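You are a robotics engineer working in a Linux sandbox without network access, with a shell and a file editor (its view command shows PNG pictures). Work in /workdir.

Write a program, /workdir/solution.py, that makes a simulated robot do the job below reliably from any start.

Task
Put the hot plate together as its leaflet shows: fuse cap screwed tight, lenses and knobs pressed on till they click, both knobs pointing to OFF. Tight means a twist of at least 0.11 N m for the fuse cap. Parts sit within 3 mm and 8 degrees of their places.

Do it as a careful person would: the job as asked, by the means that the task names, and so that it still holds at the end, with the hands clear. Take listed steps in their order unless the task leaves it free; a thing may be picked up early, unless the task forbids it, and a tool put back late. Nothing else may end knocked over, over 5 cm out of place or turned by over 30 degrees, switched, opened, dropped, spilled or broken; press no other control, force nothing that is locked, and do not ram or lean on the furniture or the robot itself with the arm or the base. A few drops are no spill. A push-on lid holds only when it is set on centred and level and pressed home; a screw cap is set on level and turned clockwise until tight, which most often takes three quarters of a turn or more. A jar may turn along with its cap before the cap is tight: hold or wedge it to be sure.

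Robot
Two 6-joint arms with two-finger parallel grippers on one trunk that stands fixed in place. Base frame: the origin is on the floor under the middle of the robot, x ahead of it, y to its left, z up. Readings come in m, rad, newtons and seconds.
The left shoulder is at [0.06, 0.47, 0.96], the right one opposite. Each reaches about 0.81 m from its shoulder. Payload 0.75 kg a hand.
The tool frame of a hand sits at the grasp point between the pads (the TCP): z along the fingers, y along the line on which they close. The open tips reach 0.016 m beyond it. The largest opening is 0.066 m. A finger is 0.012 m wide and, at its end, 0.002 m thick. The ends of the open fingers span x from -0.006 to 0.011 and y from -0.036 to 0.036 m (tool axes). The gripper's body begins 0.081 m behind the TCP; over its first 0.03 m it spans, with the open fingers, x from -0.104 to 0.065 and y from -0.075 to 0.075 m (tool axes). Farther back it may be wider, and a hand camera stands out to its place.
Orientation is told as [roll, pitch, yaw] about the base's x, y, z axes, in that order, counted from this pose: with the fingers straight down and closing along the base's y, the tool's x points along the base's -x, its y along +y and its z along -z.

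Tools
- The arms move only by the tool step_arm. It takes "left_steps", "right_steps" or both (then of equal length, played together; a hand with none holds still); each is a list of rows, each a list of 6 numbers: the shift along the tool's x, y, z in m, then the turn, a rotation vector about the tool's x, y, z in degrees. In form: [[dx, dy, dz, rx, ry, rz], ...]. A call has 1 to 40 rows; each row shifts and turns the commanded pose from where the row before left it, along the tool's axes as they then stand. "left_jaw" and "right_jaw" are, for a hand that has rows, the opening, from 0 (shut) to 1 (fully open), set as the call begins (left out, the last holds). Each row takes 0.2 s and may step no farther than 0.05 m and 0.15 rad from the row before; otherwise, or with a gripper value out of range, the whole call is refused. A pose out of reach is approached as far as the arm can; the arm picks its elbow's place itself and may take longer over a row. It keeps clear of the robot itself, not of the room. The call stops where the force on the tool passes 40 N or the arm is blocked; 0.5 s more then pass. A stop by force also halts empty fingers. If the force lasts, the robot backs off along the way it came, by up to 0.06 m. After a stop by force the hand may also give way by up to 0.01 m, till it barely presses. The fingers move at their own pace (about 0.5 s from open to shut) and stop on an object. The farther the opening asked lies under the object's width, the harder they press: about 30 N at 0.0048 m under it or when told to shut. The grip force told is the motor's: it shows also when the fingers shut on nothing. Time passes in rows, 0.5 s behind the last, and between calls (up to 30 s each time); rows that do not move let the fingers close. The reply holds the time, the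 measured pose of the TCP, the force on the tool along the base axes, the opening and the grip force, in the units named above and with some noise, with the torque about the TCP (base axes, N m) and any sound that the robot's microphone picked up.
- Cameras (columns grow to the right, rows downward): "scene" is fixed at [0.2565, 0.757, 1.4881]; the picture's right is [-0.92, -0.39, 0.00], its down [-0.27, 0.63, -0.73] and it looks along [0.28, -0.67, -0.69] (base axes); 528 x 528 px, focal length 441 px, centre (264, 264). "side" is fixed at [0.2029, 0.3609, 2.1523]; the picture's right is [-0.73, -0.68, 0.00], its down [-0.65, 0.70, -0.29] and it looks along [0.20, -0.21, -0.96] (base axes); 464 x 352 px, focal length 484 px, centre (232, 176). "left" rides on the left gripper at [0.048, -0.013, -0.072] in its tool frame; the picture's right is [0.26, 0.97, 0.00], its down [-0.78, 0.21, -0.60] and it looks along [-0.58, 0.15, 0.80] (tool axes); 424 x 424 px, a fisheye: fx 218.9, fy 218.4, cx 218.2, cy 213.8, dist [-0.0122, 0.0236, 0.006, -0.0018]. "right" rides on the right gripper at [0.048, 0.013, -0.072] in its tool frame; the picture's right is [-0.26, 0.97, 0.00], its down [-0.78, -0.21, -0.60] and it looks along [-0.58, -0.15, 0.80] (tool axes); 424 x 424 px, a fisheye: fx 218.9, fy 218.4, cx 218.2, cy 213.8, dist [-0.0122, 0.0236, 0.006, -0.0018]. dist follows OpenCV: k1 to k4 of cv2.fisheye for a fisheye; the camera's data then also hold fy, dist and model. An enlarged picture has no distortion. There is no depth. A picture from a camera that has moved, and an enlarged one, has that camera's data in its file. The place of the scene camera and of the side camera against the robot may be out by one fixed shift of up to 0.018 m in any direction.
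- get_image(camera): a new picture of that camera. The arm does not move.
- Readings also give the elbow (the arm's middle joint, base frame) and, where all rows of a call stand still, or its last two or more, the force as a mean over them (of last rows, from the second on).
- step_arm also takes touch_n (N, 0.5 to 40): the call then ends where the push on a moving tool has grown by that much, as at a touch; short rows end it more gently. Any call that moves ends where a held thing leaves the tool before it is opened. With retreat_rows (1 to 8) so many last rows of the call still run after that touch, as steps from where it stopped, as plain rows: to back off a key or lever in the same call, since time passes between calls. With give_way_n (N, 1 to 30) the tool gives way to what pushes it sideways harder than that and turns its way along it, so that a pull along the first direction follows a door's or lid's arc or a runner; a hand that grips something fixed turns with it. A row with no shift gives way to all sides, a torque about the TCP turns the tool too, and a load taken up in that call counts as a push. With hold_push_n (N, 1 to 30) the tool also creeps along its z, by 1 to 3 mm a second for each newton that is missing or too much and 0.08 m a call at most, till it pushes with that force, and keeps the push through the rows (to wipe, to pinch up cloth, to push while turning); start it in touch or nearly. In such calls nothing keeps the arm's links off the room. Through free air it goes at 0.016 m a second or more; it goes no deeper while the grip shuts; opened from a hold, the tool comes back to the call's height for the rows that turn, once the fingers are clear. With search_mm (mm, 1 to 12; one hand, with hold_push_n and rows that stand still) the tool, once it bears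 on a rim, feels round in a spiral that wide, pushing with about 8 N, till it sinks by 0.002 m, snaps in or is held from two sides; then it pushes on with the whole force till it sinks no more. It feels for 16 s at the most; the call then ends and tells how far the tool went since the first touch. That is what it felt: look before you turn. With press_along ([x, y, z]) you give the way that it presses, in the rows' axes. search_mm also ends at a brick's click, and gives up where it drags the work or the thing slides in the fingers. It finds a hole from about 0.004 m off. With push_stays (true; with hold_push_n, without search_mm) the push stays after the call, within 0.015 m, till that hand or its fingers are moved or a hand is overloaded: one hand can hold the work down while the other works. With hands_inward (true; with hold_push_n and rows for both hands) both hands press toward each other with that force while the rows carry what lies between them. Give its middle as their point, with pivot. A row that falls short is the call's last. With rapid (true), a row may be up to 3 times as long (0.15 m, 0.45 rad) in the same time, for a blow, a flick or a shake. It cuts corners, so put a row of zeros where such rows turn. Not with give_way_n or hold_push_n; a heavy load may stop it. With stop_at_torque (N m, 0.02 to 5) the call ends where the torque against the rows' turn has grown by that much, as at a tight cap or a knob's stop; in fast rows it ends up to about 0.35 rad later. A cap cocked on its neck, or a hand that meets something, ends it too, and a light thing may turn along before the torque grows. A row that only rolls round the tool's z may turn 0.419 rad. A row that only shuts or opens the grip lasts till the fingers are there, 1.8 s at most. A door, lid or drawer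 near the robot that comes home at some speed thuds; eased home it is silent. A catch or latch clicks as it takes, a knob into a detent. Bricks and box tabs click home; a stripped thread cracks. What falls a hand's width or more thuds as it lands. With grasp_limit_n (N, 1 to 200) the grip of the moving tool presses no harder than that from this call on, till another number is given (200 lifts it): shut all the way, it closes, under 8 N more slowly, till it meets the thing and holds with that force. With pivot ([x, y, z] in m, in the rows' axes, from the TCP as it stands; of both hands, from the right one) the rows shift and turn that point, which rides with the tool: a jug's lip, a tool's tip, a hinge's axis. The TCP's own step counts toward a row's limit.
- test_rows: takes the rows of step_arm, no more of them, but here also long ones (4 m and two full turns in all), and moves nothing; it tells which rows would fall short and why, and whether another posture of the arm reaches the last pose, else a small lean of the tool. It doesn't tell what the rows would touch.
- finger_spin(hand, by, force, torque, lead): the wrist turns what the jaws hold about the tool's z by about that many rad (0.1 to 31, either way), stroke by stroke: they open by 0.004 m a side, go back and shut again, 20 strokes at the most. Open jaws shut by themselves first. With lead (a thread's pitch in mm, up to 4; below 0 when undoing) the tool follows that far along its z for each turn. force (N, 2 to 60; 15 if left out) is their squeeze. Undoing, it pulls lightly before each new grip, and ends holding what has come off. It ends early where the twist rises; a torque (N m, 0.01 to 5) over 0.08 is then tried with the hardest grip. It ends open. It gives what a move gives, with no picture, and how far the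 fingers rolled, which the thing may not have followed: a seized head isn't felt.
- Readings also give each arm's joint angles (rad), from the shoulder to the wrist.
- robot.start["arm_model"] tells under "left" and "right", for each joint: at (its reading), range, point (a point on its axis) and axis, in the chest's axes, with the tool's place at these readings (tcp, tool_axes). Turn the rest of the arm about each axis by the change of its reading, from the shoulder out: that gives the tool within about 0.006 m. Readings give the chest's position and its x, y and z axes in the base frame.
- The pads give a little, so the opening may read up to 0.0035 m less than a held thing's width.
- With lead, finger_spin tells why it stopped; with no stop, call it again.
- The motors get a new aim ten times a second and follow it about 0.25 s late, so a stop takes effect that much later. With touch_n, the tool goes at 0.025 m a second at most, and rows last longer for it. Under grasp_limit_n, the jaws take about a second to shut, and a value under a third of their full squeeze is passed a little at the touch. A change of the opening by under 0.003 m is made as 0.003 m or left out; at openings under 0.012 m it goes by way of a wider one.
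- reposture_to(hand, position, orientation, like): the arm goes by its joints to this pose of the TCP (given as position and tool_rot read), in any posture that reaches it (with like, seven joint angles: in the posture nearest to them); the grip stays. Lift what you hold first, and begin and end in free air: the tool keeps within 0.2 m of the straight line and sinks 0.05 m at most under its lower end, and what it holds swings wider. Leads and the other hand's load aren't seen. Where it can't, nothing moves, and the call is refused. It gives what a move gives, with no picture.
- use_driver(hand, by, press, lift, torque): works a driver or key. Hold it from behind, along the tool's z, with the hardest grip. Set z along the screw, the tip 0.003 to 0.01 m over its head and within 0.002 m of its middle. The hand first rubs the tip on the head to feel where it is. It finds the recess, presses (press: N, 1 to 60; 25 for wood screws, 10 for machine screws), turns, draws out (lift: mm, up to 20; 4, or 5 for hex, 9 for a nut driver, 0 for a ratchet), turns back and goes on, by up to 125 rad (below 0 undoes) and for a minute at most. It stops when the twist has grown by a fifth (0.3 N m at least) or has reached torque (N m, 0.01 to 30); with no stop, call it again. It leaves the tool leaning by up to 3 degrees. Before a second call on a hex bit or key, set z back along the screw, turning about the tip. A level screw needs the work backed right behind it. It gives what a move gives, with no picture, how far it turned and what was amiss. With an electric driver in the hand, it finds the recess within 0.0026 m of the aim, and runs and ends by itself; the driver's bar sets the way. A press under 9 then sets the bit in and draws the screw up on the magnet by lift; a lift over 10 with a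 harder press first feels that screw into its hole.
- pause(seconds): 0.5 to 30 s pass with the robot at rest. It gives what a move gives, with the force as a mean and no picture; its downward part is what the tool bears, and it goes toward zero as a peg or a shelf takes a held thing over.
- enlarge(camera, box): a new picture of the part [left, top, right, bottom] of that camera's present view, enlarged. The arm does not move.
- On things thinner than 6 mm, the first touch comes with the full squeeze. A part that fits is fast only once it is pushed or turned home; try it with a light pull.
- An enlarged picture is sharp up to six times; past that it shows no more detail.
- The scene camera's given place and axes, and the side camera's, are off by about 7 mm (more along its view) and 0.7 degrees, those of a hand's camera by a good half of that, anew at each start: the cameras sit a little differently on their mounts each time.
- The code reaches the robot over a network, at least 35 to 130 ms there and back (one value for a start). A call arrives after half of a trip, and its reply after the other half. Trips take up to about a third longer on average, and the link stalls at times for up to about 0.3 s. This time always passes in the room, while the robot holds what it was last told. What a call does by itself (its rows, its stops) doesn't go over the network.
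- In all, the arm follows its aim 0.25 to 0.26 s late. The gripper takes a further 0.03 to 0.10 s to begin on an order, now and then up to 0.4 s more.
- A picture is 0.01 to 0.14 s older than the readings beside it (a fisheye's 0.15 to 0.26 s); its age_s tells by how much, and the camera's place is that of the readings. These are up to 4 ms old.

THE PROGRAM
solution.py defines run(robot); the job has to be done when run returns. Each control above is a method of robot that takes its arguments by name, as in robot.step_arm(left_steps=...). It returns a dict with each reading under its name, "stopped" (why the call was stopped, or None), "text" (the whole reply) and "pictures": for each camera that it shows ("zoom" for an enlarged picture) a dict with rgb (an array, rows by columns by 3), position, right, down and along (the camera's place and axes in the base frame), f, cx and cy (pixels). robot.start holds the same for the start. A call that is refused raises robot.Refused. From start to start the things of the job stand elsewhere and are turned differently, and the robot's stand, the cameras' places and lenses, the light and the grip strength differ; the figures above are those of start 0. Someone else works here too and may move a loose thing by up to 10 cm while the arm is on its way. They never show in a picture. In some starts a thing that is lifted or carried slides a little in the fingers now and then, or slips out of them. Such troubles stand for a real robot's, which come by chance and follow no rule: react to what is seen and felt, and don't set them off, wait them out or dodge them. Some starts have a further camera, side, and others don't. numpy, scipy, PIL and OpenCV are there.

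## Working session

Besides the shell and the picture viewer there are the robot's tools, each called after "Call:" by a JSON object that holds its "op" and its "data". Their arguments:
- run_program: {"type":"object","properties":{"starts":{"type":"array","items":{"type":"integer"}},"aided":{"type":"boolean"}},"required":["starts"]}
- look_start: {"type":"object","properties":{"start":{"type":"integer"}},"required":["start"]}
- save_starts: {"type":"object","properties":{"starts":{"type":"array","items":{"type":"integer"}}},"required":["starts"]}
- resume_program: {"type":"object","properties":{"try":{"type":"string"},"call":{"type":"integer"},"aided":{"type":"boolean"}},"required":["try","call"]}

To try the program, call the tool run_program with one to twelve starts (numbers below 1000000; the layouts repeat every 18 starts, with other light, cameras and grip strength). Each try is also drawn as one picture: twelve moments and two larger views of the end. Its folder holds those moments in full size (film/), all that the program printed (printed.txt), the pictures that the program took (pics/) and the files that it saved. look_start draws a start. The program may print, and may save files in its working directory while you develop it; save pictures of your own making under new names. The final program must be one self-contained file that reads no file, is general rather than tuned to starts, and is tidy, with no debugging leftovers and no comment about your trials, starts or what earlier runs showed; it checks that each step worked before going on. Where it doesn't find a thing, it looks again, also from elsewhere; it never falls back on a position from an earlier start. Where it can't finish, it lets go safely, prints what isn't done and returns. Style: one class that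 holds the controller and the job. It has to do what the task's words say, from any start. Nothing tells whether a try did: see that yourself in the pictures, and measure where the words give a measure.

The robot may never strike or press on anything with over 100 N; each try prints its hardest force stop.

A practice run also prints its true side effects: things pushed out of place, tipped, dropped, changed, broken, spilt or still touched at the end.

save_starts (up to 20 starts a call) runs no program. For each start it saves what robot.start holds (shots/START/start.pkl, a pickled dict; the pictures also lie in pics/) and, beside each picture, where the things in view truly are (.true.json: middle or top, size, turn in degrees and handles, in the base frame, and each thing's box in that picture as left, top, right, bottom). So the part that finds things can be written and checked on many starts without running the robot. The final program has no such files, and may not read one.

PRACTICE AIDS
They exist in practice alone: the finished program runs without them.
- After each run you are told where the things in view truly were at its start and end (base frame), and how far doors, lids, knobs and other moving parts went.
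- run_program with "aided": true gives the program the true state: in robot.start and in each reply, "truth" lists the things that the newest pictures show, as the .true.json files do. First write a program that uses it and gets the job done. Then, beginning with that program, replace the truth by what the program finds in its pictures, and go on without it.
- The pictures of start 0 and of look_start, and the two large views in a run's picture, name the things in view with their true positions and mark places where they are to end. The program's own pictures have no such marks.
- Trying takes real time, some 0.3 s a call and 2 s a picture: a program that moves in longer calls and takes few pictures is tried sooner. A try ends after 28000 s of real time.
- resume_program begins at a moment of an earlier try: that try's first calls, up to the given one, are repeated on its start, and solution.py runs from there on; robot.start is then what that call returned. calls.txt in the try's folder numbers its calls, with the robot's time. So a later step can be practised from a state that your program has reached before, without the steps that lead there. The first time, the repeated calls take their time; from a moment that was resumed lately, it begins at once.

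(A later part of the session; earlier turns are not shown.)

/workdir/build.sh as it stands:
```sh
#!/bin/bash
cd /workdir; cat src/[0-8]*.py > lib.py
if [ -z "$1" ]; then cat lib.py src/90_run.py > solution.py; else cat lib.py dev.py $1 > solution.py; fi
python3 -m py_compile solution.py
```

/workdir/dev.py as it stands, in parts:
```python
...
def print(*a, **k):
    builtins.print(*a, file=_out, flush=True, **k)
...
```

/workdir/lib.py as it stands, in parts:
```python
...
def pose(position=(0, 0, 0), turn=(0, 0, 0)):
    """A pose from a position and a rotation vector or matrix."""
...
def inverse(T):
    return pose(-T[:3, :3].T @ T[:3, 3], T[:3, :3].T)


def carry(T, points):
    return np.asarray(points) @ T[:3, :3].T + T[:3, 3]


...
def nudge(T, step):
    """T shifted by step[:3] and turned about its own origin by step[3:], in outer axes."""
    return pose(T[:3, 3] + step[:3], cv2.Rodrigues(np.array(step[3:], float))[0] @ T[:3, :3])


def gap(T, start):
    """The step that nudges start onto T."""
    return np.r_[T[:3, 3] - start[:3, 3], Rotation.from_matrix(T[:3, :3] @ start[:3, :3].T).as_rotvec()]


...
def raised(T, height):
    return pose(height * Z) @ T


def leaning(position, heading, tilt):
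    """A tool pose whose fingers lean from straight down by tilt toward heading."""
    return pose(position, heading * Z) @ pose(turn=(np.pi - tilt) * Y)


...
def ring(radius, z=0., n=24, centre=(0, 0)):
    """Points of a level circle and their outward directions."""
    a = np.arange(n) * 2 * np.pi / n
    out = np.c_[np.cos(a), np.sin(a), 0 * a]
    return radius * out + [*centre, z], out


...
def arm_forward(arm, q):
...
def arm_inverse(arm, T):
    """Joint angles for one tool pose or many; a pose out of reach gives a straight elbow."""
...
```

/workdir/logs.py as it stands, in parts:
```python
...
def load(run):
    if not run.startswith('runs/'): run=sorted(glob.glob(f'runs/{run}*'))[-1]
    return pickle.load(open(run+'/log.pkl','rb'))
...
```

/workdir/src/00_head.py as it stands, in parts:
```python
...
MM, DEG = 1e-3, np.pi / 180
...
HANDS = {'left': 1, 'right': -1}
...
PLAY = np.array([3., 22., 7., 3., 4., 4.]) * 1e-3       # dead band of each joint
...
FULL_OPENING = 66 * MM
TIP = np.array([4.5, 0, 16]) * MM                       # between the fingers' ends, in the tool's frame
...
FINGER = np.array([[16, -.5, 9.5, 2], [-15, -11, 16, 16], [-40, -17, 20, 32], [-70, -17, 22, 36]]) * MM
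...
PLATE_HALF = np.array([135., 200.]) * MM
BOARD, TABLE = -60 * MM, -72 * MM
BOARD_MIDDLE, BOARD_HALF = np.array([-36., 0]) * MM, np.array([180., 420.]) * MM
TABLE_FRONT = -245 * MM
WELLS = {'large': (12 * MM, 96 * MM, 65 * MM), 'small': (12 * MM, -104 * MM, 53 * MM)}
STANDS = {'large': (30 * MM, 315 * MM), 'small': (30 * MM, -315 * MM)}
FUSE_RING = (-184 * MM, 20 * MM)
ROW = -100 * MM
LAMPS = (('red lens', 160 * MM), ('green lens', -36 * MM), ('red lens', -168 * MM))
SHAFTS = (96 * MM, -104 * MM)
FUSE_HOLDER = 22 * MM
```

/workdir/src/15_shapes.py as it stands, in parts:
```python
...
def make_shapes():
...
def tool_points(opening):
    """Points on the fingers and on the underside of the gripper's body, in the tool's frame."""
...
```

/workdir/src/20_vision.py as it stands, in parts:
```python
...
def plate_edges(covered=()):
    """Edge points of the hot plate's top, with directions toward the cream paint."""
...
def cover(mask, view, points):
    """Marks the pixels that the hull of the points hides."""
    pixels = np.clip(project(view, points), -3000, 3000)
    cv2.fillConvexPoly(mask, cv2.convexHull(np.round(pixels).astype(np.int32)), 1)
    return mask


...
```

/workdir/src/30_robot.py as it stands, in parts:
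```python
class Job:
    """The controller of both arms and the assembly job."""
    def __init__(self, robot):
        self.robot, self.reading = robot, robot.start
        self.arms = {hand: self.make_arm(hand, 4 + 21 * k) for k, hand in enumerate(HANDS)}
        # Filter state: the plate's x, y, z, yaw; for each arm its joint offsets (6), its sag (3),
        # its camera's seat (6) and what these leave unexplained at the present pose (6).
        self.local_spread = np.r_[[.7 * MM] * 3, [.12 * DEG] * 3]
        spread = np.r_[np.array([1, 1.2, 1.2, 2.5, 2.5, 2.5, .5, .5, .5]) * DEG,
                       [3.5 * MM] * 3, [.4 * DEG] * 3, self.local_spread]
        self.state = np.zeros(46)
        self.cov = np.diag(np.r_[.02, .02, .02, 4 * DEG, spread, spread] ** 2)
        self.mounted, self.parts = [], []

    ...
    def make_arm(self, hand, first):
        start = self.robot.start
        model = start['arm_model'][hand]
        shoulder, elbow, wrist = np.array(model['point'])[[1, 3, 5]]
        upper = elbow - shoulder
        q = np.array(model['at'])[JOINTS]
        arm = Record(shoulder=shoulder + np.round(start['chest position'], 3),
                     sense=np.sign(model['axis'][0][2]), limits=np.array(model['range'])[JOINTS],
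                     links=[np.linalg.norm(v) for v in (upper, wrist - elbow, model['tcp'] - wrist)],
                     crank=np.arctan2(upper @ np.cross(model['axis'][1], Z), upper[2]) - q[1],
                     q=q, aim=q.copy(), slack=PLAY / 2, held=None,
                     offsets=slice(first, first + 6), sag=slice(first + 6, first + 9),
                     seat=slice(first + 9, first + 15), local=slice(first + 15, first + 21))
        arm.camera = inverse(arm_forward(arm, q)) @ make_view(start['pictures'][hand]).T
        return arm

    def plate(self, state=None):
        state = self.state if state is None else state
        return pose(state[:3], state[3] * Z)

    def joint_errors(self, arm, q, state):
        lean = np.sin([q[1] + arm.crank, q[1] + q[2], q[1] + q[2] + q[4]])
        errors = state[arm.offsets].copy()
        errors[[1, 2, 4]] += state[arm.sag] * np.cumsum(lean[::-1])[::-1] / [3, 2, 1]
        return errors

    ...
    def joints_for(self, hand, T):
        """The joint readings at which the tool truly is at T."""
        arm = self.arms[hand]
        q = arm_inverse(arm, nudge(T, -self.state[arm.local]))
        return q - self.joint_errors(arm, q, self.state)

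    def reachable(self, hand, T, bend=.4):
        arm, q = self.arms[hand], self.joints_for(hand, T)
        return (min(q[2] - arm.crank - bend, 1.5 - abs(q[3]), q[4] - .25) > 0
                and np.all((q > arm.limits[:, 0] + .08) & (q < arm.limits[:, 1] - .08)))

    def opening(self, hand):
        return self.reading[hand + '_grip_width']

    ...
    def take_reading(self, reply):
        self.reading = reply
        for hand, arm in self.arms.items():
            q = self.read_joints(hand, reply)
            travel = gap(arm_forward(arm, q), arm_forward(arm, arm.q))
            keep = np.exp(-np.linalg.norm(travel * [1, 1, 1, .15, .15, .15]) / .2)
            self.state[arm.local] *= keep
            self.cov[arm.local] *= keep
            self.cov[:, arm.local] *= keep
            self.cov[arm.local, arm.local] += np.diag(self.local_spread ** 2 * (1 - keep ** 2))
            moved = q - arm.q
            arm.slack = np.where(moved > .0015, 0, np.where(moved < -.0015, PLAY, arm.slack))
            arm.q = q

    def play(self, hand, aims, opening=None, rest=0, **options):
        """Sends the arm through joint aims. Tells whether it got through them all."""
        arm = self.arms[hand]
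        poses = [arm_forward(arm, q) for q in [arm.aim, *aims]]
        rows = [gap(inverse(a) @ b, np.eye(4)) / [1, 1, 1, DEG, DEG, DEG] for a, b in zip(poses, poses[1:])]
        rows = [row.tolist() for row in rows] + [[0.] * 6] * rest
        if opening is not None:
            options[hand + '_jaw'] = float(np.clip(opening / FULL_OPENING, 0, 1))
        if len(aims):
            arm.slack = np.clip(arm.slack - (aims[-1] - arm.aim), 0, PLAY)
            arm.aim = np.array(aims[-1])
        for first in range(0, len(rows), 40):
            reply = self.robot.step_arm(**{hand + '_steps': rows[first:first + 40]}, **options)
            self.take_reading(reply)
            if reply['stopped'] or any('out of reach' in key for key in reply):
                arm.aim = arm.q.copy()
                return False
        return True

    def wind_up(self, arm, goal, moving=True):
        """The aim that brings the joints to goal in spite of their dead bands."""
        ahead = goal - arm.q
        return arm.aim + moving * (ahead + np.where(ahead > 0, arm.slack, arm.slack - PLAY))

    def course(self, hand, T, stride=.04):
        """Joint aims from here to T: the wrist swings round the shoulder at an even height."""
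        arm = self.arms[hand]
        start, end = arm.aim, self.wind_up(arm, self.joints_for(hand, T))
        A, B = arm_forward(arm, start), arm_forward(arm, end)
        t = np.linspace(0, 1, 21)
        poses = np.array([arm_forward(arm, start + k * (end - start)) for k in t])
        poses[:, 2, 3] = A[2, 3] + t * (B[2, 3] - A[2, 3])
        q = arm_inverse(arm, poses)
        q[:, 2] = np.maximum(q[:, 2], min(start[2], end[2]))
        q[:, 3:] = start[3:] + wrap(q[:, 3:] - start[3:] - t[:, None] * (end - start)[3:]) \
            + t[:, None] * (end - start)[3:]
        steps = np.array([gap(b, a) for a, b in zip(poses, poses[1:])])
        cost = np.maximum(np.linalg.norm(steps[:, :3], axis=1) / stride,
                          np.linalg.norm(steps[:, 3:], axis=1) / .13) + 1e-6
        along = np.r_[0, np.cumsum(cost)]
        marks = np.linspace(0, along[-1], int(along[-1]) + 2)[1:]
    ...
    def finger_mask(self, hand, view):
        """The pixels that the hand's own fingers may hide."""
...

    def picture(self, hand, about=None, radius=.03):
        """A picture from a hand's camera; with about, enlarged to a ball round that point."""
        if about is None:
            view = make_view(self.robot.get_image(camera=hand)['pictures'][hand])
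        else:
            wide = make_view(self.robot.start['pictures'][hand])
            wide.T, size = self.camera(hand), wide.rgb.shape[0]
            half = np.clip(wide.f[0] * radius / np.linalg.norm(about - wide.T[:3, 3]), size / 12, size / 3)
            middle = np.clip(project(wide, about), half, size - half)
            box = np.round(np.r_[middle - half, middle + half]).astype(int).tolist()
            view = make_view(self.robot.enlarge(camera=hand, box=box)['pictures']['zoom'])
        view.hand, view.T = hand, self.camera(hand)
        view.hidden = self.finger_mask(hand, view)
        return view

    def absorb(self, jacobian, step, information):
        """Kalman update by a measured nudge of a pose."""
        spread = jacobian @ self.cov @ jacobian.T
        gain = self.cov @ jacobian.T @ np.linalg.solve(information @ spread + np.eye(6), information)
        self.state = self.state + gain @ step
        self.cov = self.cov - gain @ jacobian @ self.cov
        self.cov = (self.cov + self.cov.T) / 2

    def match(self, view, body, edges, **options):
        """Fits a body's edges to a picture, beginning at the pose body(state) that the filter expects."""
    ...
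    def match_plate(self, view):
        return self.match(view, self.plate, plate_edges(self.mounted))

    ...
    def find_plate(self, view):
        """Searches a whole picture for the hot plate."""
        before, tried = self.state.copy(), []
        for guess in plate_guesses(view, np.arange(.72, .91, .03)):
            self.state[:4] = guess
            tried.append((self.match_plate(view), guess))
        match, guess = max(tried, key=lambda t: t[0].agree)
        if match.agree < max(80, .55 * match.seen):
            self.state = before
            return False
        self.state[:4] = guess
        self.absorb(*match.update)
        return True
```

```bash
cd /workdir; python3 - <<'E'
s=open('src/30_robot.py').read()
s=s.replace("self.mounted, self.parts = [], []","self.shapes, self.levels = make_shapes(), fixed_levels()\n        self.mounted, self.parts, self.sounds = [], [], []")
s=s.replace("slack=PLAY / 2, held=None,","slack=PLAY / 2, held=None, parked=False,")
a=s.index('    def reachable('); b=s.index('    def opening(')
s=s[:a]+s[b:]
a=s.index('    def play('); b=s.index('    def picture(')
s=s[:a]+'''    def play(self, hand, aims, opening=None, rest=0, **options):
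        """Sends the arm through joint aims. Tells whether it got through them all."""
        arm, rows = self.arms[hand], []
        for start, end in zip([arm.aim, *aims], aims):
            step = gap(arm_forward(arm, end), arm_forward(arm, start))
            cuts = int(max(np.linalg.norm(step[:3]) / .047, np.linalg.norm(step[3:]) / .14)) + 1
            poses = [arm_forward(arm, q) for q in np.linspace(start, end, cuts + 1)]
            rows += [(gap(inverse(a) @ b, np.eye(4)) / [1, 1, 1, DEG, DEG, DEG]).tolist()
                     for a, b in zip(poses, poses[1:])]
            arm.aim, arm.slack = np.array(end), np.clip(arm.slack - (end - start), 0, PLAY)
        rows += [[0.] * 6] * rest
        if opening is not None:
            options[hand + '_jaw'] = float(np.clip(opening / FULL_OPENING, 0, 1))
        for first in range(0, len(rows), 40):
            reply = self.robot.step_arm(**{hand + '_steps': rows[first:first + 40]}, **options)
            self.take_reading(reply)
            if reply['stopped'] or any('out of reach' in key for key in reply):
                arm.aim = arm.q.copy()
                return False
        return True

    def follow(self, hand, path, least=0., **options):
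        """Leads the joints along a path of readings, taking up their dead bands at each turn."""
        arm = self.arms[hand]
        aims, aim, slack = [], arm.aim, arm.slack
        for ahead in np.diff([arm.q, *path], axis=0):
            moving = abs(ahead) > least + 1e-4
            taken = moving * np.where(ahead > 0, slack, slack - PLAY)
            aim, slack = aim + moving * ahead + taken, slack - taken
            aims.append(aim)
        return self.play(hand, aims, **options)

    def straight(self, hand, start, end, stride=.03):
        """The path on which the tool goes straight from start to end."""
        step = gap(end, start)
        cuts = int(max(np.linalg.norm(step[:3]) / stride, np.linalg.norm(step[3:]) / .1)) + 1
        return [self.joints_for(hand, nudge(start, step * (k + 1) / cuts)) for k in range(cuts)]

    def go(self, hand, T, stride=.03, **options):
        return self.follow(hand, self.straight(hand, self.tool(hand), T, stride), **options)

    def lifted(self, hand, T, level):
        """T, raised till the gripper and what it holds are above level."""
        held = self.arms[hand].held
        points = [*tool_points(FULL_OPENING)] + ([carry(held.in_hand, held.shape.hull)] if held else [])
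        return raised(T, max(0., level - carry(T, np.vstack(points))[:, 2].min()))

    def travel(self, hand, T, **options):
        """Goes up, swings over everything and comes down to T; the other hand makes way."""
        arm = self.arms[hand]
        for other in HANDS:
            if other != hand and not self.arms[other].parked:
                self.park(other)
        arm.parked = False
        level = self.state[2] + self.ground()[0].max() + 18 * MM if self.located else .9
        here = self.tool(hand)
        start, end = self.lifted(hand, here, level), self.lifted(hand, T, level)
        first, last = self.joints_for(hand, start), self.joints_for(hand, end)
        path = self.straight(hand, here, start)
        cuts = int(np.max(abs(last - first) / [.055, .07, .1, .12, .12, .12])) + 1
        for t in np.arange(1, cuts + 1) / cuts:
            q = first + t * (last - first)
            over = arm_forward(arm, q + self.joint_errors(arm, q, self.state))
            over[2, 3] = start[2, 3] + t * (end[2, 3] - start[2, 3])
            q[:5] = np.r_[self.joints_for(hand, self.lifted(hand, over, level))[:3], q[3:5]]
            q[2] = max(q[2], min(first[2], last[2], .6))
            path.append(q)
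        path[-1:] = [last] + self.straight(hand, end, T)
        if not self.follow(hand, path, **options):
            raise Setback('the arm was stopped on its way')
        arm.aim = arm.q + PLAY / 2 - arm.slack

    def park(self, hand):
        self.arms[hand].parked = True
        others = {other: arm.parked for other, arm in self.arms.items()}
        for arm in self.arms.values():
            arm.parked = True
        self.travel(hand, leaning([.33, .47 * HANDS[hand], 1.02], 0, 0))
        for other, parked in others.items():
            self.arms[other].parked = parked

    def settle(self, hand, T, tolerance=1 * MM, point=TIP, tries=8, height=1.):
        """Creeps up on T till a point of the tool is within tolerance of its place."""
        for _ in range(tries):
            miss = carry(T, point) - carry(self.tool(hand), point)
            askew = np.linalg.norm(gap(T, self.tool(hand))[3:])
            if np.linalg.norm(miss * [1, 1, height]) < tolerance and askew < 1.2 * DEG:
                return True
            self.go(hand, T, least=np.array([.6, 1.2, 1.5, 3, 1.5, 5]) * 1e-3)
        return False

    def set_opening(self, hand, opening, **options):
        self.play(hand, [], opening, rest=1, **options)

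    # ---------------------------------------------------------------- looking

    def hidden_pixels(self, hand, view):
        """The pixels that the hand's own fingers may hide."""
        mask = np.zeros(view.rgb.shape[:2], np.uint8)
        tool = self.tool(hand)
        for side in (-1, 1):
            for near, far in zip(FINGER, FINGER[1:]):
                cuts = np.linspace(near, far, 4)
                for pair in zip(cuts, cuts[1:]):
                    cover(mask, view, carry(tool, [[x, side * (self.opening(hand) / 2 + y), z]
                                                   for z, low, high, thick in pair
                                                   for x in (low, high) for y in (0, thick)]))
        doubt = np.sqrt(np.diag(self.cov)[self.arms[hand].seat][:3].max())
        size = 2 * int(min(view.f[0] * (doubt + .3 * MM) / .09, 40) + 1) + 1
        mask = cv2.dilate(mask, cv2.getStructuringElement(cv2.MORPH_ELLIPSE, (size, size)))
        if view.dist is not None:
            rows, columns = np.indices(mask.shape)
            mask[np.hypot(columns - view.c[0], rows - view.c[1]) > 1.1 * view.f[0]] = 1
        return mask.astype(np.float32)

'''+s[b:]
s=s.replace("view.hidden = self.finger_mask(hand, view)","view.hidden = self.hidden_pixels(hand, view)")
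s=s.replace('''        return self.match(view, self.plate, plate_edges(self.mounted))''','''        hidden = view.hidden.copy()
        for part in self.parts:
            if part.done or part is self.arms[view.hand].held:
                cover(hidden, view, carry(self.place_of(part), part.shape.hull))
        return self.match(Record(**{**vars(view), 'hidden': hidden}), self.plate, plate_edges(self.mounted))''')
s=s.replace('''        self.state[:4] = guess
        self.absorb(*match.update)
        return True''','''        self.state[:4], self.located = guess, True
        self.absorb(*match.update)
        return True''')
s=s.replace("self.robot, self.reading = robot, robot.start","self.robot, self.reading, self.located = robot, robot.start, False")
s=s.replace('''    def opening(self, hand):''','''    def place_of(self, part):
        for hand, arm in self.arms.items():
            if arm.held is part:
                return self.tool(hand) @ part.in_hand
        return self.plate() @ part.T

    def opening(self, hand):''')
s=s.replace('''        self.reading = reply
''','''        self.reading = reply
        self.sounds += [line for line in reply['text'].lower().splitlines() if 'click' in line or 'heard' in line]
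''')
s='''

class Setback(Exception):
    """A step did not work out as planned."""

'''+s
open('src/30_robot.py','w').write(s)
E
cat >> src/15_shapes.py <<'E'


def cells(points):
    """Rows and columns of the height map under points of the plate's frame."""
    index = np.round((points[..., :2] - MAP_CORNER) / MAP_CELL).astype(int)
    return np.clip(index[..., 0], 0, MAP_SIZE[0] - 1), np.clip(index[..., 1], 0, MAP_SIZE[1] - 1)


def paint(levels, points):
    """Raises the height map under the hull of the points to their top."""
    rows, columns = cells(points)
    mask = cv2.fillConvexPoly(np.zeros(MAP_SIZE, np.uint8), cv2.convexHull(np.c_[columns, rows].astype(np.int32)), 1)
    levels[mask > 0] = np.maximum(levels[mask > 0], points[:, 2].max())


def fixed_levels():
    """The height map of the table, the parts board and the bare hot plate."""
    levels = np.full(MAP_SIZE, TABLE, np.float32)
    levels[:cells(TABLE_FRONT * X)[0]] = -.15
    corners = np.array([(-1, -1), (-1, 1), (1, 1), (1, -1)])
    paint(levels, np.c_[BOARD_MIDDLE + corners * BOARD_HALF, [BOARD] * 4])
    paint(levels, np.c_[corners * PLATE_HALF, [0] * 4])
    pegs = [(4 * MM, 10 * MM, (ROW, y)) for _, y in LAMPS] + [(3 * MM, 12 * MM, (ROW, y)) for y in SHAFTS]
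    pegs += [(9 * MM, 8 * MM, (ROW, FUSE_HOLDER)), (11 * MM, BOARD + 14 * MM, FUSE_RING)]
    pegs += [(WELLS[size][2] - 7 * MM, BOARD + 21 * MM, at) for size, at in STANDS.items()]
    for radius, top, centre in pegs:
        paint(levels, ring(radius, top, centre=centre)[0])
    return levels
E
cat >> src/00_head.py <<'E'
MAP_CORNER, MAP_CELL, MAP_SIZE = np.array([-.45, -.7]), 2 * MM, (450, 700)
E
cat > src/40_plan.py <<'E'

    # ---------------------------------------------------------------- planning

    def ground(self, without=None):
        """Height maps of what the fingers and what the gripper's body have to stay above."""
        levels = self.levels.copy()
        for part in self.parts:
            if part is not without and part.T is not None and all(part is not arm.held for arm in self.arms.values()):
                paint(levels, carry(part.T, part.shape.hull))
        near, far = cells(np.array([BOARD_MIDDLE - BOARD_HALF, BOARD_MIDDLE + BOARD_HALF]) + [[0, -.02], [.02, .02]])
        cluttered = np.maximum(levels, 0)
        cluttered[:near[1], far[0]:far[1]] = levels[:near[1], far[0]:far[1]]
        cluttered[:near[0]] = levels[:near[0]]
        return cv2.dilate(levels, np.ones((3, 3))), cv2.dilate(cluttered, np.ones((9, 9)))

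    def awkwardness(self, hand, poses, opening, ground):
        """A cost for each tool pose in the plate's frame; infinite where the hand cannot be."""
        arm, costs = self.arms[hand], np.full(len(poses), np.inf)
        which = np.flatnonzero(poses[:, 2, 2] < -.45)
        if not len(which):
            return costs
        T = self.plate() @ poses[which]
        q, above = (arm_inverse(arm, raised(T, h)) - self.state[arm.offsets] for h in (0, 55 * MM))
        bend = np.minimum(q[:, 2], above[:, 2] + .1) - arm.crank
        fits = (bend > .45) & (q[:, 2] < 2.6) & (abs(q[:, 3]) < 1.7) & (np.minimum(q, above)[:, 4] > .22)
        fits &= np.all((q > arm.limits[:, 0] + .1) & (q < arm.limits[:, 1] - .1), 1)
        which, q, bend = which[fits], q[fits], bend[fits]
        T, tight = poses[which], 0.
        for points, levels, least, easy in zip(tool_points(opening), ground, (.8 * MM, 4 * MM), (2 * MM, 15 * MM)):
            points = points @ np.swapaxes(T[:, :3, :3], 1, 2) + T[:, None, :3, 3]
            room = np.min(points[..., 2] - levels[cells(points)], 1, initial=1.)
            tight = tight + np.where(room < least, np.inf, np.maximum(1 - room / easy, 0))
        costs[which] = (tight + 3 * np.arccos(np.clip(-T[:, 2, 2], -1, 1)) ** 2 + 8 * np.maximum(.85 - bend, 0) ** 2
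                        + .3 * q[:, 3] ** 2 + .1 * q[:, 5] ** 2 + 2 * np.maximum(.6 - q[:, 4], 0) ** 2)
        return costs

    def grasp_costs(self, shape, T, ground, spare):
        """Costs by hand, grip, tilt and heading of holding a part at T, the fingers spare off it."""
        poses = (T @ shape.grasps).reshape(-1, 4, 4)
        opening = shape.width + 2 * spare
        costs = np.array([self.awkwardness(hand, poses, opening, ground) for hand in HANDS])
        if not np.isfinite(costs).any() or shape.kind == 'never':
            return costs.reshape(2, *shape.grasps.shape[:3])
        wider = np.array([self.awkwardness(hand, poses, opening + 8 * MM, ground) for hand in HANDS])
        return (costs + np.isinf(wider)).reshape(2, *shape.grasps.shape[:3])

    def resting_places(self, part, ground):
        """Poses in which a part can be set down to be taken anew."""
        shape, yaws = part.shape, np.arange(0, 360, 30) * DEG
        if shape.kind == 'element':
            return [pose([*STANDS[shape.size], BOARD], yaw * Z) for yaw in yaws]
        if shape.kind == 'bowl':
            return []
        window = np.ones((int(2 * (shape.radius + shape.height / 2 + 4 * MM) / MAP_CELL),) * 2)
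        uneven = cv2.dilate(ground[0], window) - cv2.erode(ground[0], window)
        spots = [np.array([x, y, 0.]) for x in (-.18, -.14, -.1, -.05) for y in np.arange(-.38, .39, .02)]
        spots = [spot + ground[0][cells(spot)] * Z for spot in spots
                 if uneven[cells(spot)] == 0 and abs(ground[0][cells(spot)] - BOARD) < MM]
        chosen = []
        for spot in sorted(spots, key=lambda spot: np.linalg.norm(spot - part.T[:3, 3])):
            if all(np.linalg.norm(spot - other) > .075 for other in chosen):
                chosen.append(spot)
        places = [pose(spot, yaw * Z) for spot in chosen for yaw in yaws[:12 if shape.keyed else 1]]
        if part.T[2, 2] < .5:
            lying = pose(shape.radius * Z, np.pi / 2 * Y) @ pose(-shape.middle)
            places += [pose(spot, yaw * Z) @ lying for spot in chosen for yaw in yaws]
        return places

    def next_hop(self, part, seat):
        """The first move on the easiest way to bring a part to its seat, or None."""
        shape, ground = part.shape, self.ground(part)

        def merged(costs):
            return (costs if shape.keyed else costs.min(-1, keepdims=True)).ravel()

        source = self.grasp_costs(shape, part.T, ground, 3 * MM)
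        target = self.grasp_costs(shape, seat, ground, 3 * MM)
        ways = [(merged(source) + 2 * merged(target), seat, target)]
        if ways[0][0].min() > 7:
            places = self.resting_places(part, ground)
            stops = [self.grasp_costs(shape, T, ground, 3 * MM) for T in places]
            table = np.array([merged(costs) for costs in stops]).reshape(len(stops), ways[0][0].size)
            onward = np.min(table + 2 * merged(target), 1) + 4
            by_two = np.min(table + np.min(table + onward[:, None], 0, initial=np.inf), 1) + 4
            ways += [(merged(source) + row + rest, T, costs)
                     for row, rest, T, costs in zip(table, np.minimum(onward, by_two), places, stops)]
        costs, goal, there = min(ways, key=lambda way: way[0].min())
        if np.isinf(costs.min()):
            return None
        hand, grip, tilt, heading = np.unravel_index(costs.argmin(), (*source.shape[:3], costs.size // source[..., 0].size))
        taking, putting = (heading if shape.keyed else c[hand, grip, tilt].argmin() for c in (source, there))
        return Record(part=part, hand=list(HANDS)[hand], cost=costs.min(), final=goal is seat,
                      grasp=shape.grasps[grip, tilt, taking],
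                      goal=goal @ shape.grasps[grip, tilt, putting] @ inverse(shape.grasps[grip, tilt, taking]))
E
sed -i "s/ or shape.kind == 'never'//" src/40_plan.py
cat > t3.py <<'E'
from logs import *
import json,time
NAMES={'large chrome bowl':'large bowl','small chrome bowl':'small bowl','large heating element':'large element','small heating element':'small element','cartridge fuse':'fuse','fuse cap':'fuse cap','red lamp lens':'red lens','green lamp lens':'green lens','control knob':'knob'}
def layout(i):
    t={}
    for f in glob.glob(f'shots/{i}/pics/*.true.json'):
        for x in json.load(open(f))['things']: t[(x['name'],tuple(x['centre']))]=x
    j=Job(Record(start=pickle.load(open(f'shots/{i}/start.pkl','rb')))); P=[x for x in t.values() if x['name']=='hot plate'][0]['centre']; j.state[:3]=P[0]-.0012,P[1],.812; j.located=True
    for x in t.values():
        if x['name'] in NAMES:
            n=NAMES[x['name']]; s=j.shapes[n]; R=pose(turn=(x['yaw']+90)*DEG*Z)@pose(turn=(x['tilt'] if x['tilt']>60 else 0)*DEG*X)
            c=(s.hull.max(0)+s.hull.min(0))/2 if s.kind!='element' else np.array([.0167,0,.018])
            j.parts.append(Record(name=n,shape=s,T=pose(np.array(x['centre'])-j.state[:3])@R@pose(-c),done=False))
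    return j
SEATS=[(s+' bowl',pose([x,y,-.022])) for s,(x,y,r) in WELLS.items()]+[(s+' element',pose([x,y,-.016])) for s,(x,y,r) in WELLS.items()]+[('fuse',pose([ROW,FUSE_HOLDER,-.028])),('fuse cap',pose([ROW,FUSE_HOLDER,.001]))]+[(n,pose([ROW,y,0])) for n,y in LAMPS]+[('knob',pose([ROW,y,0])) for y in SHAFTS]
if __name__=='__main__':
  for i in map(int,sys.argv[1:]):
    j=layout(i); t0=time.time(); out=[]
    for n,seat in SEATS:
        C=[p for p in j.parts if p.name==n and not p.done]
        if not C: out.append(n+' ?'); continue
        p=min(C,key=lambda p:(p.T[1,3]*-np.sign(seat[1,3]))); s=n+':'
        for k in range(4):
            h=j.next_hop(p,seat)
            if h is None: s+=' NONE'; break
            a,b=p.T@h.grasp,h.goal@h.grasp; q=j.joints_for(h.hand,j.plate()@b)
            s+=f" {h.hand[0]}{np.arccos(-a[2,2]-0)/DEG:.0f}>{np.arccos(min(1,-b[2,2]))/DEG:.0f}(c{h.cost:.1f} b{q[2]-.197:.2f})"; p.T=h.goal
            if h.final: break
        p.T=seat; p.done=True; out.append(s)
    print(i,round(time.time()-t0),'s',' | '.join(out))
E
cat > e0.py <<'E'
def body(j): pass
E
./build.sh e0.py; python3 t3.py 2 4 9 14 17 2>&1 | tail -20
```

```text
2 0 s large bowl: l30>30(c3.8 b0.62) | small bowl: r15>15(c1.3 b0.68) | large element: l35>35(c6.2 b0.52) | small element: r25>25(c2.4 b0.73) | fuse: r20>20(c1.5 b0.69) | fuse cap: r30>30(c2.8 b0.96) | red lens: l10>10(c0.3 b0.90) | green lens: r15>15(c0.8 b0.87) | red lens: r0>0(c0.0 b1.02) | knob: l15>15(c1.0 b0.69) | knob: r0>0(c0.5 b0.77)
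4 0 s large bowl: l0>0(c0.0 b0.91) | small bowl: r10>10(c0.6 b0.77) | large element: l5>5(c0.4 b0.81) | small element: r20>20(c1.3 b0.77) | fuse: l0>0(c0.0 b0.96) | fuse cap: l0>0(c0.0 b0.96) | red lens: l0>0(c0.0 b1.49) | green lens: r15>15(c0.8 b0.82) | red lens: r25>25(c2.0 b1.61) | knob: l0>0(c0.0 b1.29) | knob: r0>0(c0.3 b0.80)
9 0 s large bowl: l0>0(c0.0 b0.91) | small bowl: r10>10(c0.6 b0.77) | large element: l5>5(c0.1 b0.83) | small element: r20>20(c1.3 b0.77) | fuse: l0>0(c0.0 b0.96) | fuse cap: l0>0(c0.1 b0.96) | red lens: l0>0(c0.1 b1.49) | green lens: l10>10(c0.5 b0.91) | red lens: r15>15(c0.8 b1.44) | knob: l0>0(c0.0 b1.29) | knob: r0>0(c0.6 b0.82)
14 2 s large bowl: l5>5(c0.5 b0.76) | small bowl: r10>10(c0.8 b0.72) | large element: l20>20(c1.5 b0.71) | small element: r20>20(c1.8 b0.68) | fuse: l15>15(c0.6 b0.85) | fuse cap: r20>20(c1.9 b0.64) | red lens: l5>5(c0.2 b1.23) | green lens: r10>10(c0.7 b0.73) | red lens: r55>35(c15.6 b1.65) r50>40(c6.6 b1.01) | knob: l0>0(c0.1 b0.83) | knob: r0>0(c0.2 b0.82)
17 4 s large bowl: l5>5(c0.3 b0.79) | small bowl: r0>0(c0.0 b0.87) | large element: l20>20(c1.3 b0.78) | small element: r5>5(c0.5 b0.80) | fuse: r5>5(c0.1 b0.78) | fuse cap: r5>5(c0.1 b0.78) | red lens: l0>0(c0.0 b1.15) | green lens: r0>0(c0.0 b0.99) | red lens: r58>55(c20.8 b1.84) r35>55(c8.3 b1.31) | knob: l0>0(c0.0 b0.81) | knob: r0>0(c0.4 b1.29)
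```

```bash
cd /workdir && ls && wc -l src/* dev.py && cat build.sh && cat src/00_head.py src/10_geom.py
```

```text
__pycache__
ba0.py
ba1.py
build.sh
dev.py
e0.py
e1.py
e2.py
e3.py
e4.py
e5.py
e6.py
e7.py
err0.py
exp_base.py
exp_lib.py
fing.py
fit0.py
k.py
k2.py
kin0.py
lib.py
logs.py
meas.py
meas2.py
meas3.py
meas4.py
mont.py
pics
plot.py
runs
shots
show.py
solution.py
src
start0
t1.py
t2.py
t3.py
tmp
vis0.py
   41 src/00_head.py
   96 src/10_geom.py
  144 src/15_shapes.py
  210 src/20_vision.py
  291 src/30_robot.py
   94 src/40_plan.py
   95 dev.py
  971 total
#!/bin/bash
cd /workdir; cat src/[0-8]*.py > lib.py
if [ -z "$1" ]; then cat lib.py src/90_run.py > solution.py; else cat lib.py dev.py $1 > solution.py; fi
python3 -m py_compile solution.py
"""Assembles the hot plate: bowls, heating elements, fuse, fuse cap, lamp lenses, knobs.

The hand cameras measure the hot plate in every picture; a Kalman filter turns that into
the arms' true poses. Parts are found by colour and followed by fitting their outlines.
Lengths are in metres, angles in radians, and a pose is a 4 x 4 matrix in the base frame.
"""
from types import SimpleNamespace as Record

import cv2
import numpy as np
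from scipy.spatial.transform import Rotation

MM, DEG = 1e-3, np.pi / 180
X, Y, Z = np.eye(3)

# The arms.
HANDS = {'left': 1, 'right': -1}
JOINTS = [0, 1, 3, 4, 5, 6]
PLAY = np.array([3., 22., 7., 3., 4., 4.]) * 1e-3       # dead band of each joint
STIFFNESS = np.array([50., 265., 300., 12., 45., 10.])  # N m per rad
FULL_OPENING = 66 * MM
TIP = np.array([4.5, 0, 16]) * MM                       # between the fingers' ends, in the tool's frame
# Sections of a finger along the tool's z: z, least x, greatest x, thickness.
FINGER = np.array([[16, -.5, 9.5, 2], [-15, -11, 16, 16], [-40, -17, 20, 32], [-70, -17, 22, 36]]) * MM
# Straight edges of a fingertip: start, end, outward direction.
FINGER_EDGES = np.array([[(9.4, 0, 16), (-.4, 0, 16), (0, -1, 1)], [(-.4, 0, 16), (-7.45, 2, -4), (-1, -1, 0)],
                         [(9.45, 2.1, 16), (13.5, 11.05, -4), (1, 1, 1)]]) * MM

# The hot plate and its parts board, from the middle of the plate's top; x runs to the back.
PLATE_HALF = np.array([135., 200.]) * MM
BOARD, TABLE = -60 * MM, -72 * MM
BOARD_MIDDLE, BOARD_HALF = np.array([-36., 0]) * MM, np.array([180., 420.]) * MM
TABLE_FRONT = -245 * MM
WELLS = {'large': (12 * MM, 96 * MM, 65 * MM), 'small': (12 * MM, -104 * MM, 53 * MM)}
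STANDS = {'large': (30 * MM, 315 * MM), 'small': (30 * MM, -315 * MM)}
FUSE_RING = (-184 * MM, 20 * MM)
ROW = -100 * MM
LAMPS = (('red lens', 160 * MM), ('green lens', -36 * MM), ('red lens', -168 * MM))
SHAFTS = (96 * MM, -104 * MM)
FUSE_HOLDER = 22 * MM
MAP_CORNER, MAP_CELL, MAP_SIZE = np.array([-.45, -.7]), 2 * MM, (450, 700)

def unit(v):
    return v / (np.linalg.norm(v, axis=-1, keepdims=True) + 1e-12)


def pose(position=(0, 0, 0), turn=(0, 0, 0)):
    """A pose from a position and a rotation vector or matrix."""
    T = np.eye(4)
    turn = np.array(turn, float)
    T[:3, :3] = turn if turn.ndim == 2 else cv2.Rodrigues(turn)[0]
    T[:3, 3] = position
    return T


def inverse(T):
    return pose(-T[:3, :3].T @ T[:3, 3], T[:3, :3].T)


def carry(T, points):
    return np.asarray(points) @ T[:3, :3].T + T[:3, 3]


def carry_edges(T, edges):
    return carry(T, edges[0]), edges[1] @ T[:3, :3].T, edges[2] @ T[:3, :3].T


def nudge(T, step):
    """T shifted by step[:3] and turned about its own origin by step[3:], in outer axes."""
    return pose(T[:3, 3] + step[:3], cv2.Rodrigues(np.array(step[3:], float))[0] @ T[:3, :3])


def gap(T, start):
    """The step that nudges start onto T."""
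    return np.r_[T[:3, 3] - start[:3, 3], Rotation.from_matrix(T[:3, :3] @ start[:3, :3].T).as_rotvec()]


def sensitivity(function, values):
    """The Jacobian of a pose that is a function of values."""
    here = function(values)
    return np.array([gap(function(values + 1e-6 * e), here) for e in np.eye(len(values))]).T / 1e-6


def raised(T, height):
    return pose(height * Z) @ T


def leaning(position, heading, tilt):
    """A tool pose whose fingers lean from straight down by tilt toward heading."""
    return pose(position, heading * Z) @ pose(turn=(np.pi - tilt) * Y)


def wrap(angle):
    return (angle + np.pi) % (2 * np.pi) - np.pi


def ring(radius, z=0., n=24, centre=(0, 0)):
    """Points of a level circle and their outward directions."""
    a = np.arange(n) * 2 * np.pi / n
    out = np.c_[np.cos(a), np.sin(a), 0 * a]
    return radius * out + [*centre, z], out


def rectangle(centre, half, spacing, z=0.):
    """Points of a level rectangle and their outward directions."""
    points, out = [], []
    for across, along, a, b in ((X, Y, *half), (Y, X, *half[::-1])):
        for side in (-1, 1):
            for t in np.linspace(2 * MM - b, b - 2 * MM, int(2 * b / spacing)):
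                points.append(np.array([*centre, z]) + side * a * across + t * along)
                out.append(side * across)
    return np.array(points), np.array(out)


def arm_forward(arm, q):
    s = arm.sense
    upper, fore = q[1] + arm.crank, q[1] + q[2]
    T = pose(arm.shoulder, s * q[0] * Z)
    T = T @ pose(arm.links[0] * (np.sin(upper) * X + np.cos(upper) * Z), fore * Y)
    T = T @ pose(arm.links[1] * Z, s * q[3] * Z) @ pose(turn=q[4] * Y)
    return T @ pose(arm.links[2] * Z, s * q[5] * Z)


def arm_inverse(arm, T):
    """Joint angles for one tool pose or many; a pose out of reach gives a straight elbow."""
    a, b, c = arm.links
    w = T[..., :3, 3] - c * T[..., :3, 2] - arm.shoulder
    swing, level = np.arctan2(w[..., 1], w[..., 0]), np.hypot(w[..., 0], w[..., 1])
    bend = np.arccos(np.clip((level ** 2 + w[..., 2] ** 2 - a * a - b * b) / (2 * a * b), -1, 1))
    upper = np.arctan2(level, w[..., 2]) - np.arctan2(b * np.sin(bend), a + b * np.cos(bend))
    fore = Rotation.from_euler('ZY', np.stack([swing, upper + bend], -1)).as_matrix()
    R = np.swapaxes(fore, -1, -2) @ T[..., :3, :3]
    s = arm.sense
    return np.stack([s * swing, upper - arm.crank, bend + arm.crank,
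                     s * np.arctan2(R[..., 1, 2], R[..., 0, 2]), np.arccos(np.clip(R[..., 2, 2], -1, 1)),
                     s * np.arctan2(R[..., 2, 1], -R[..., 2, 0])], -1)
```

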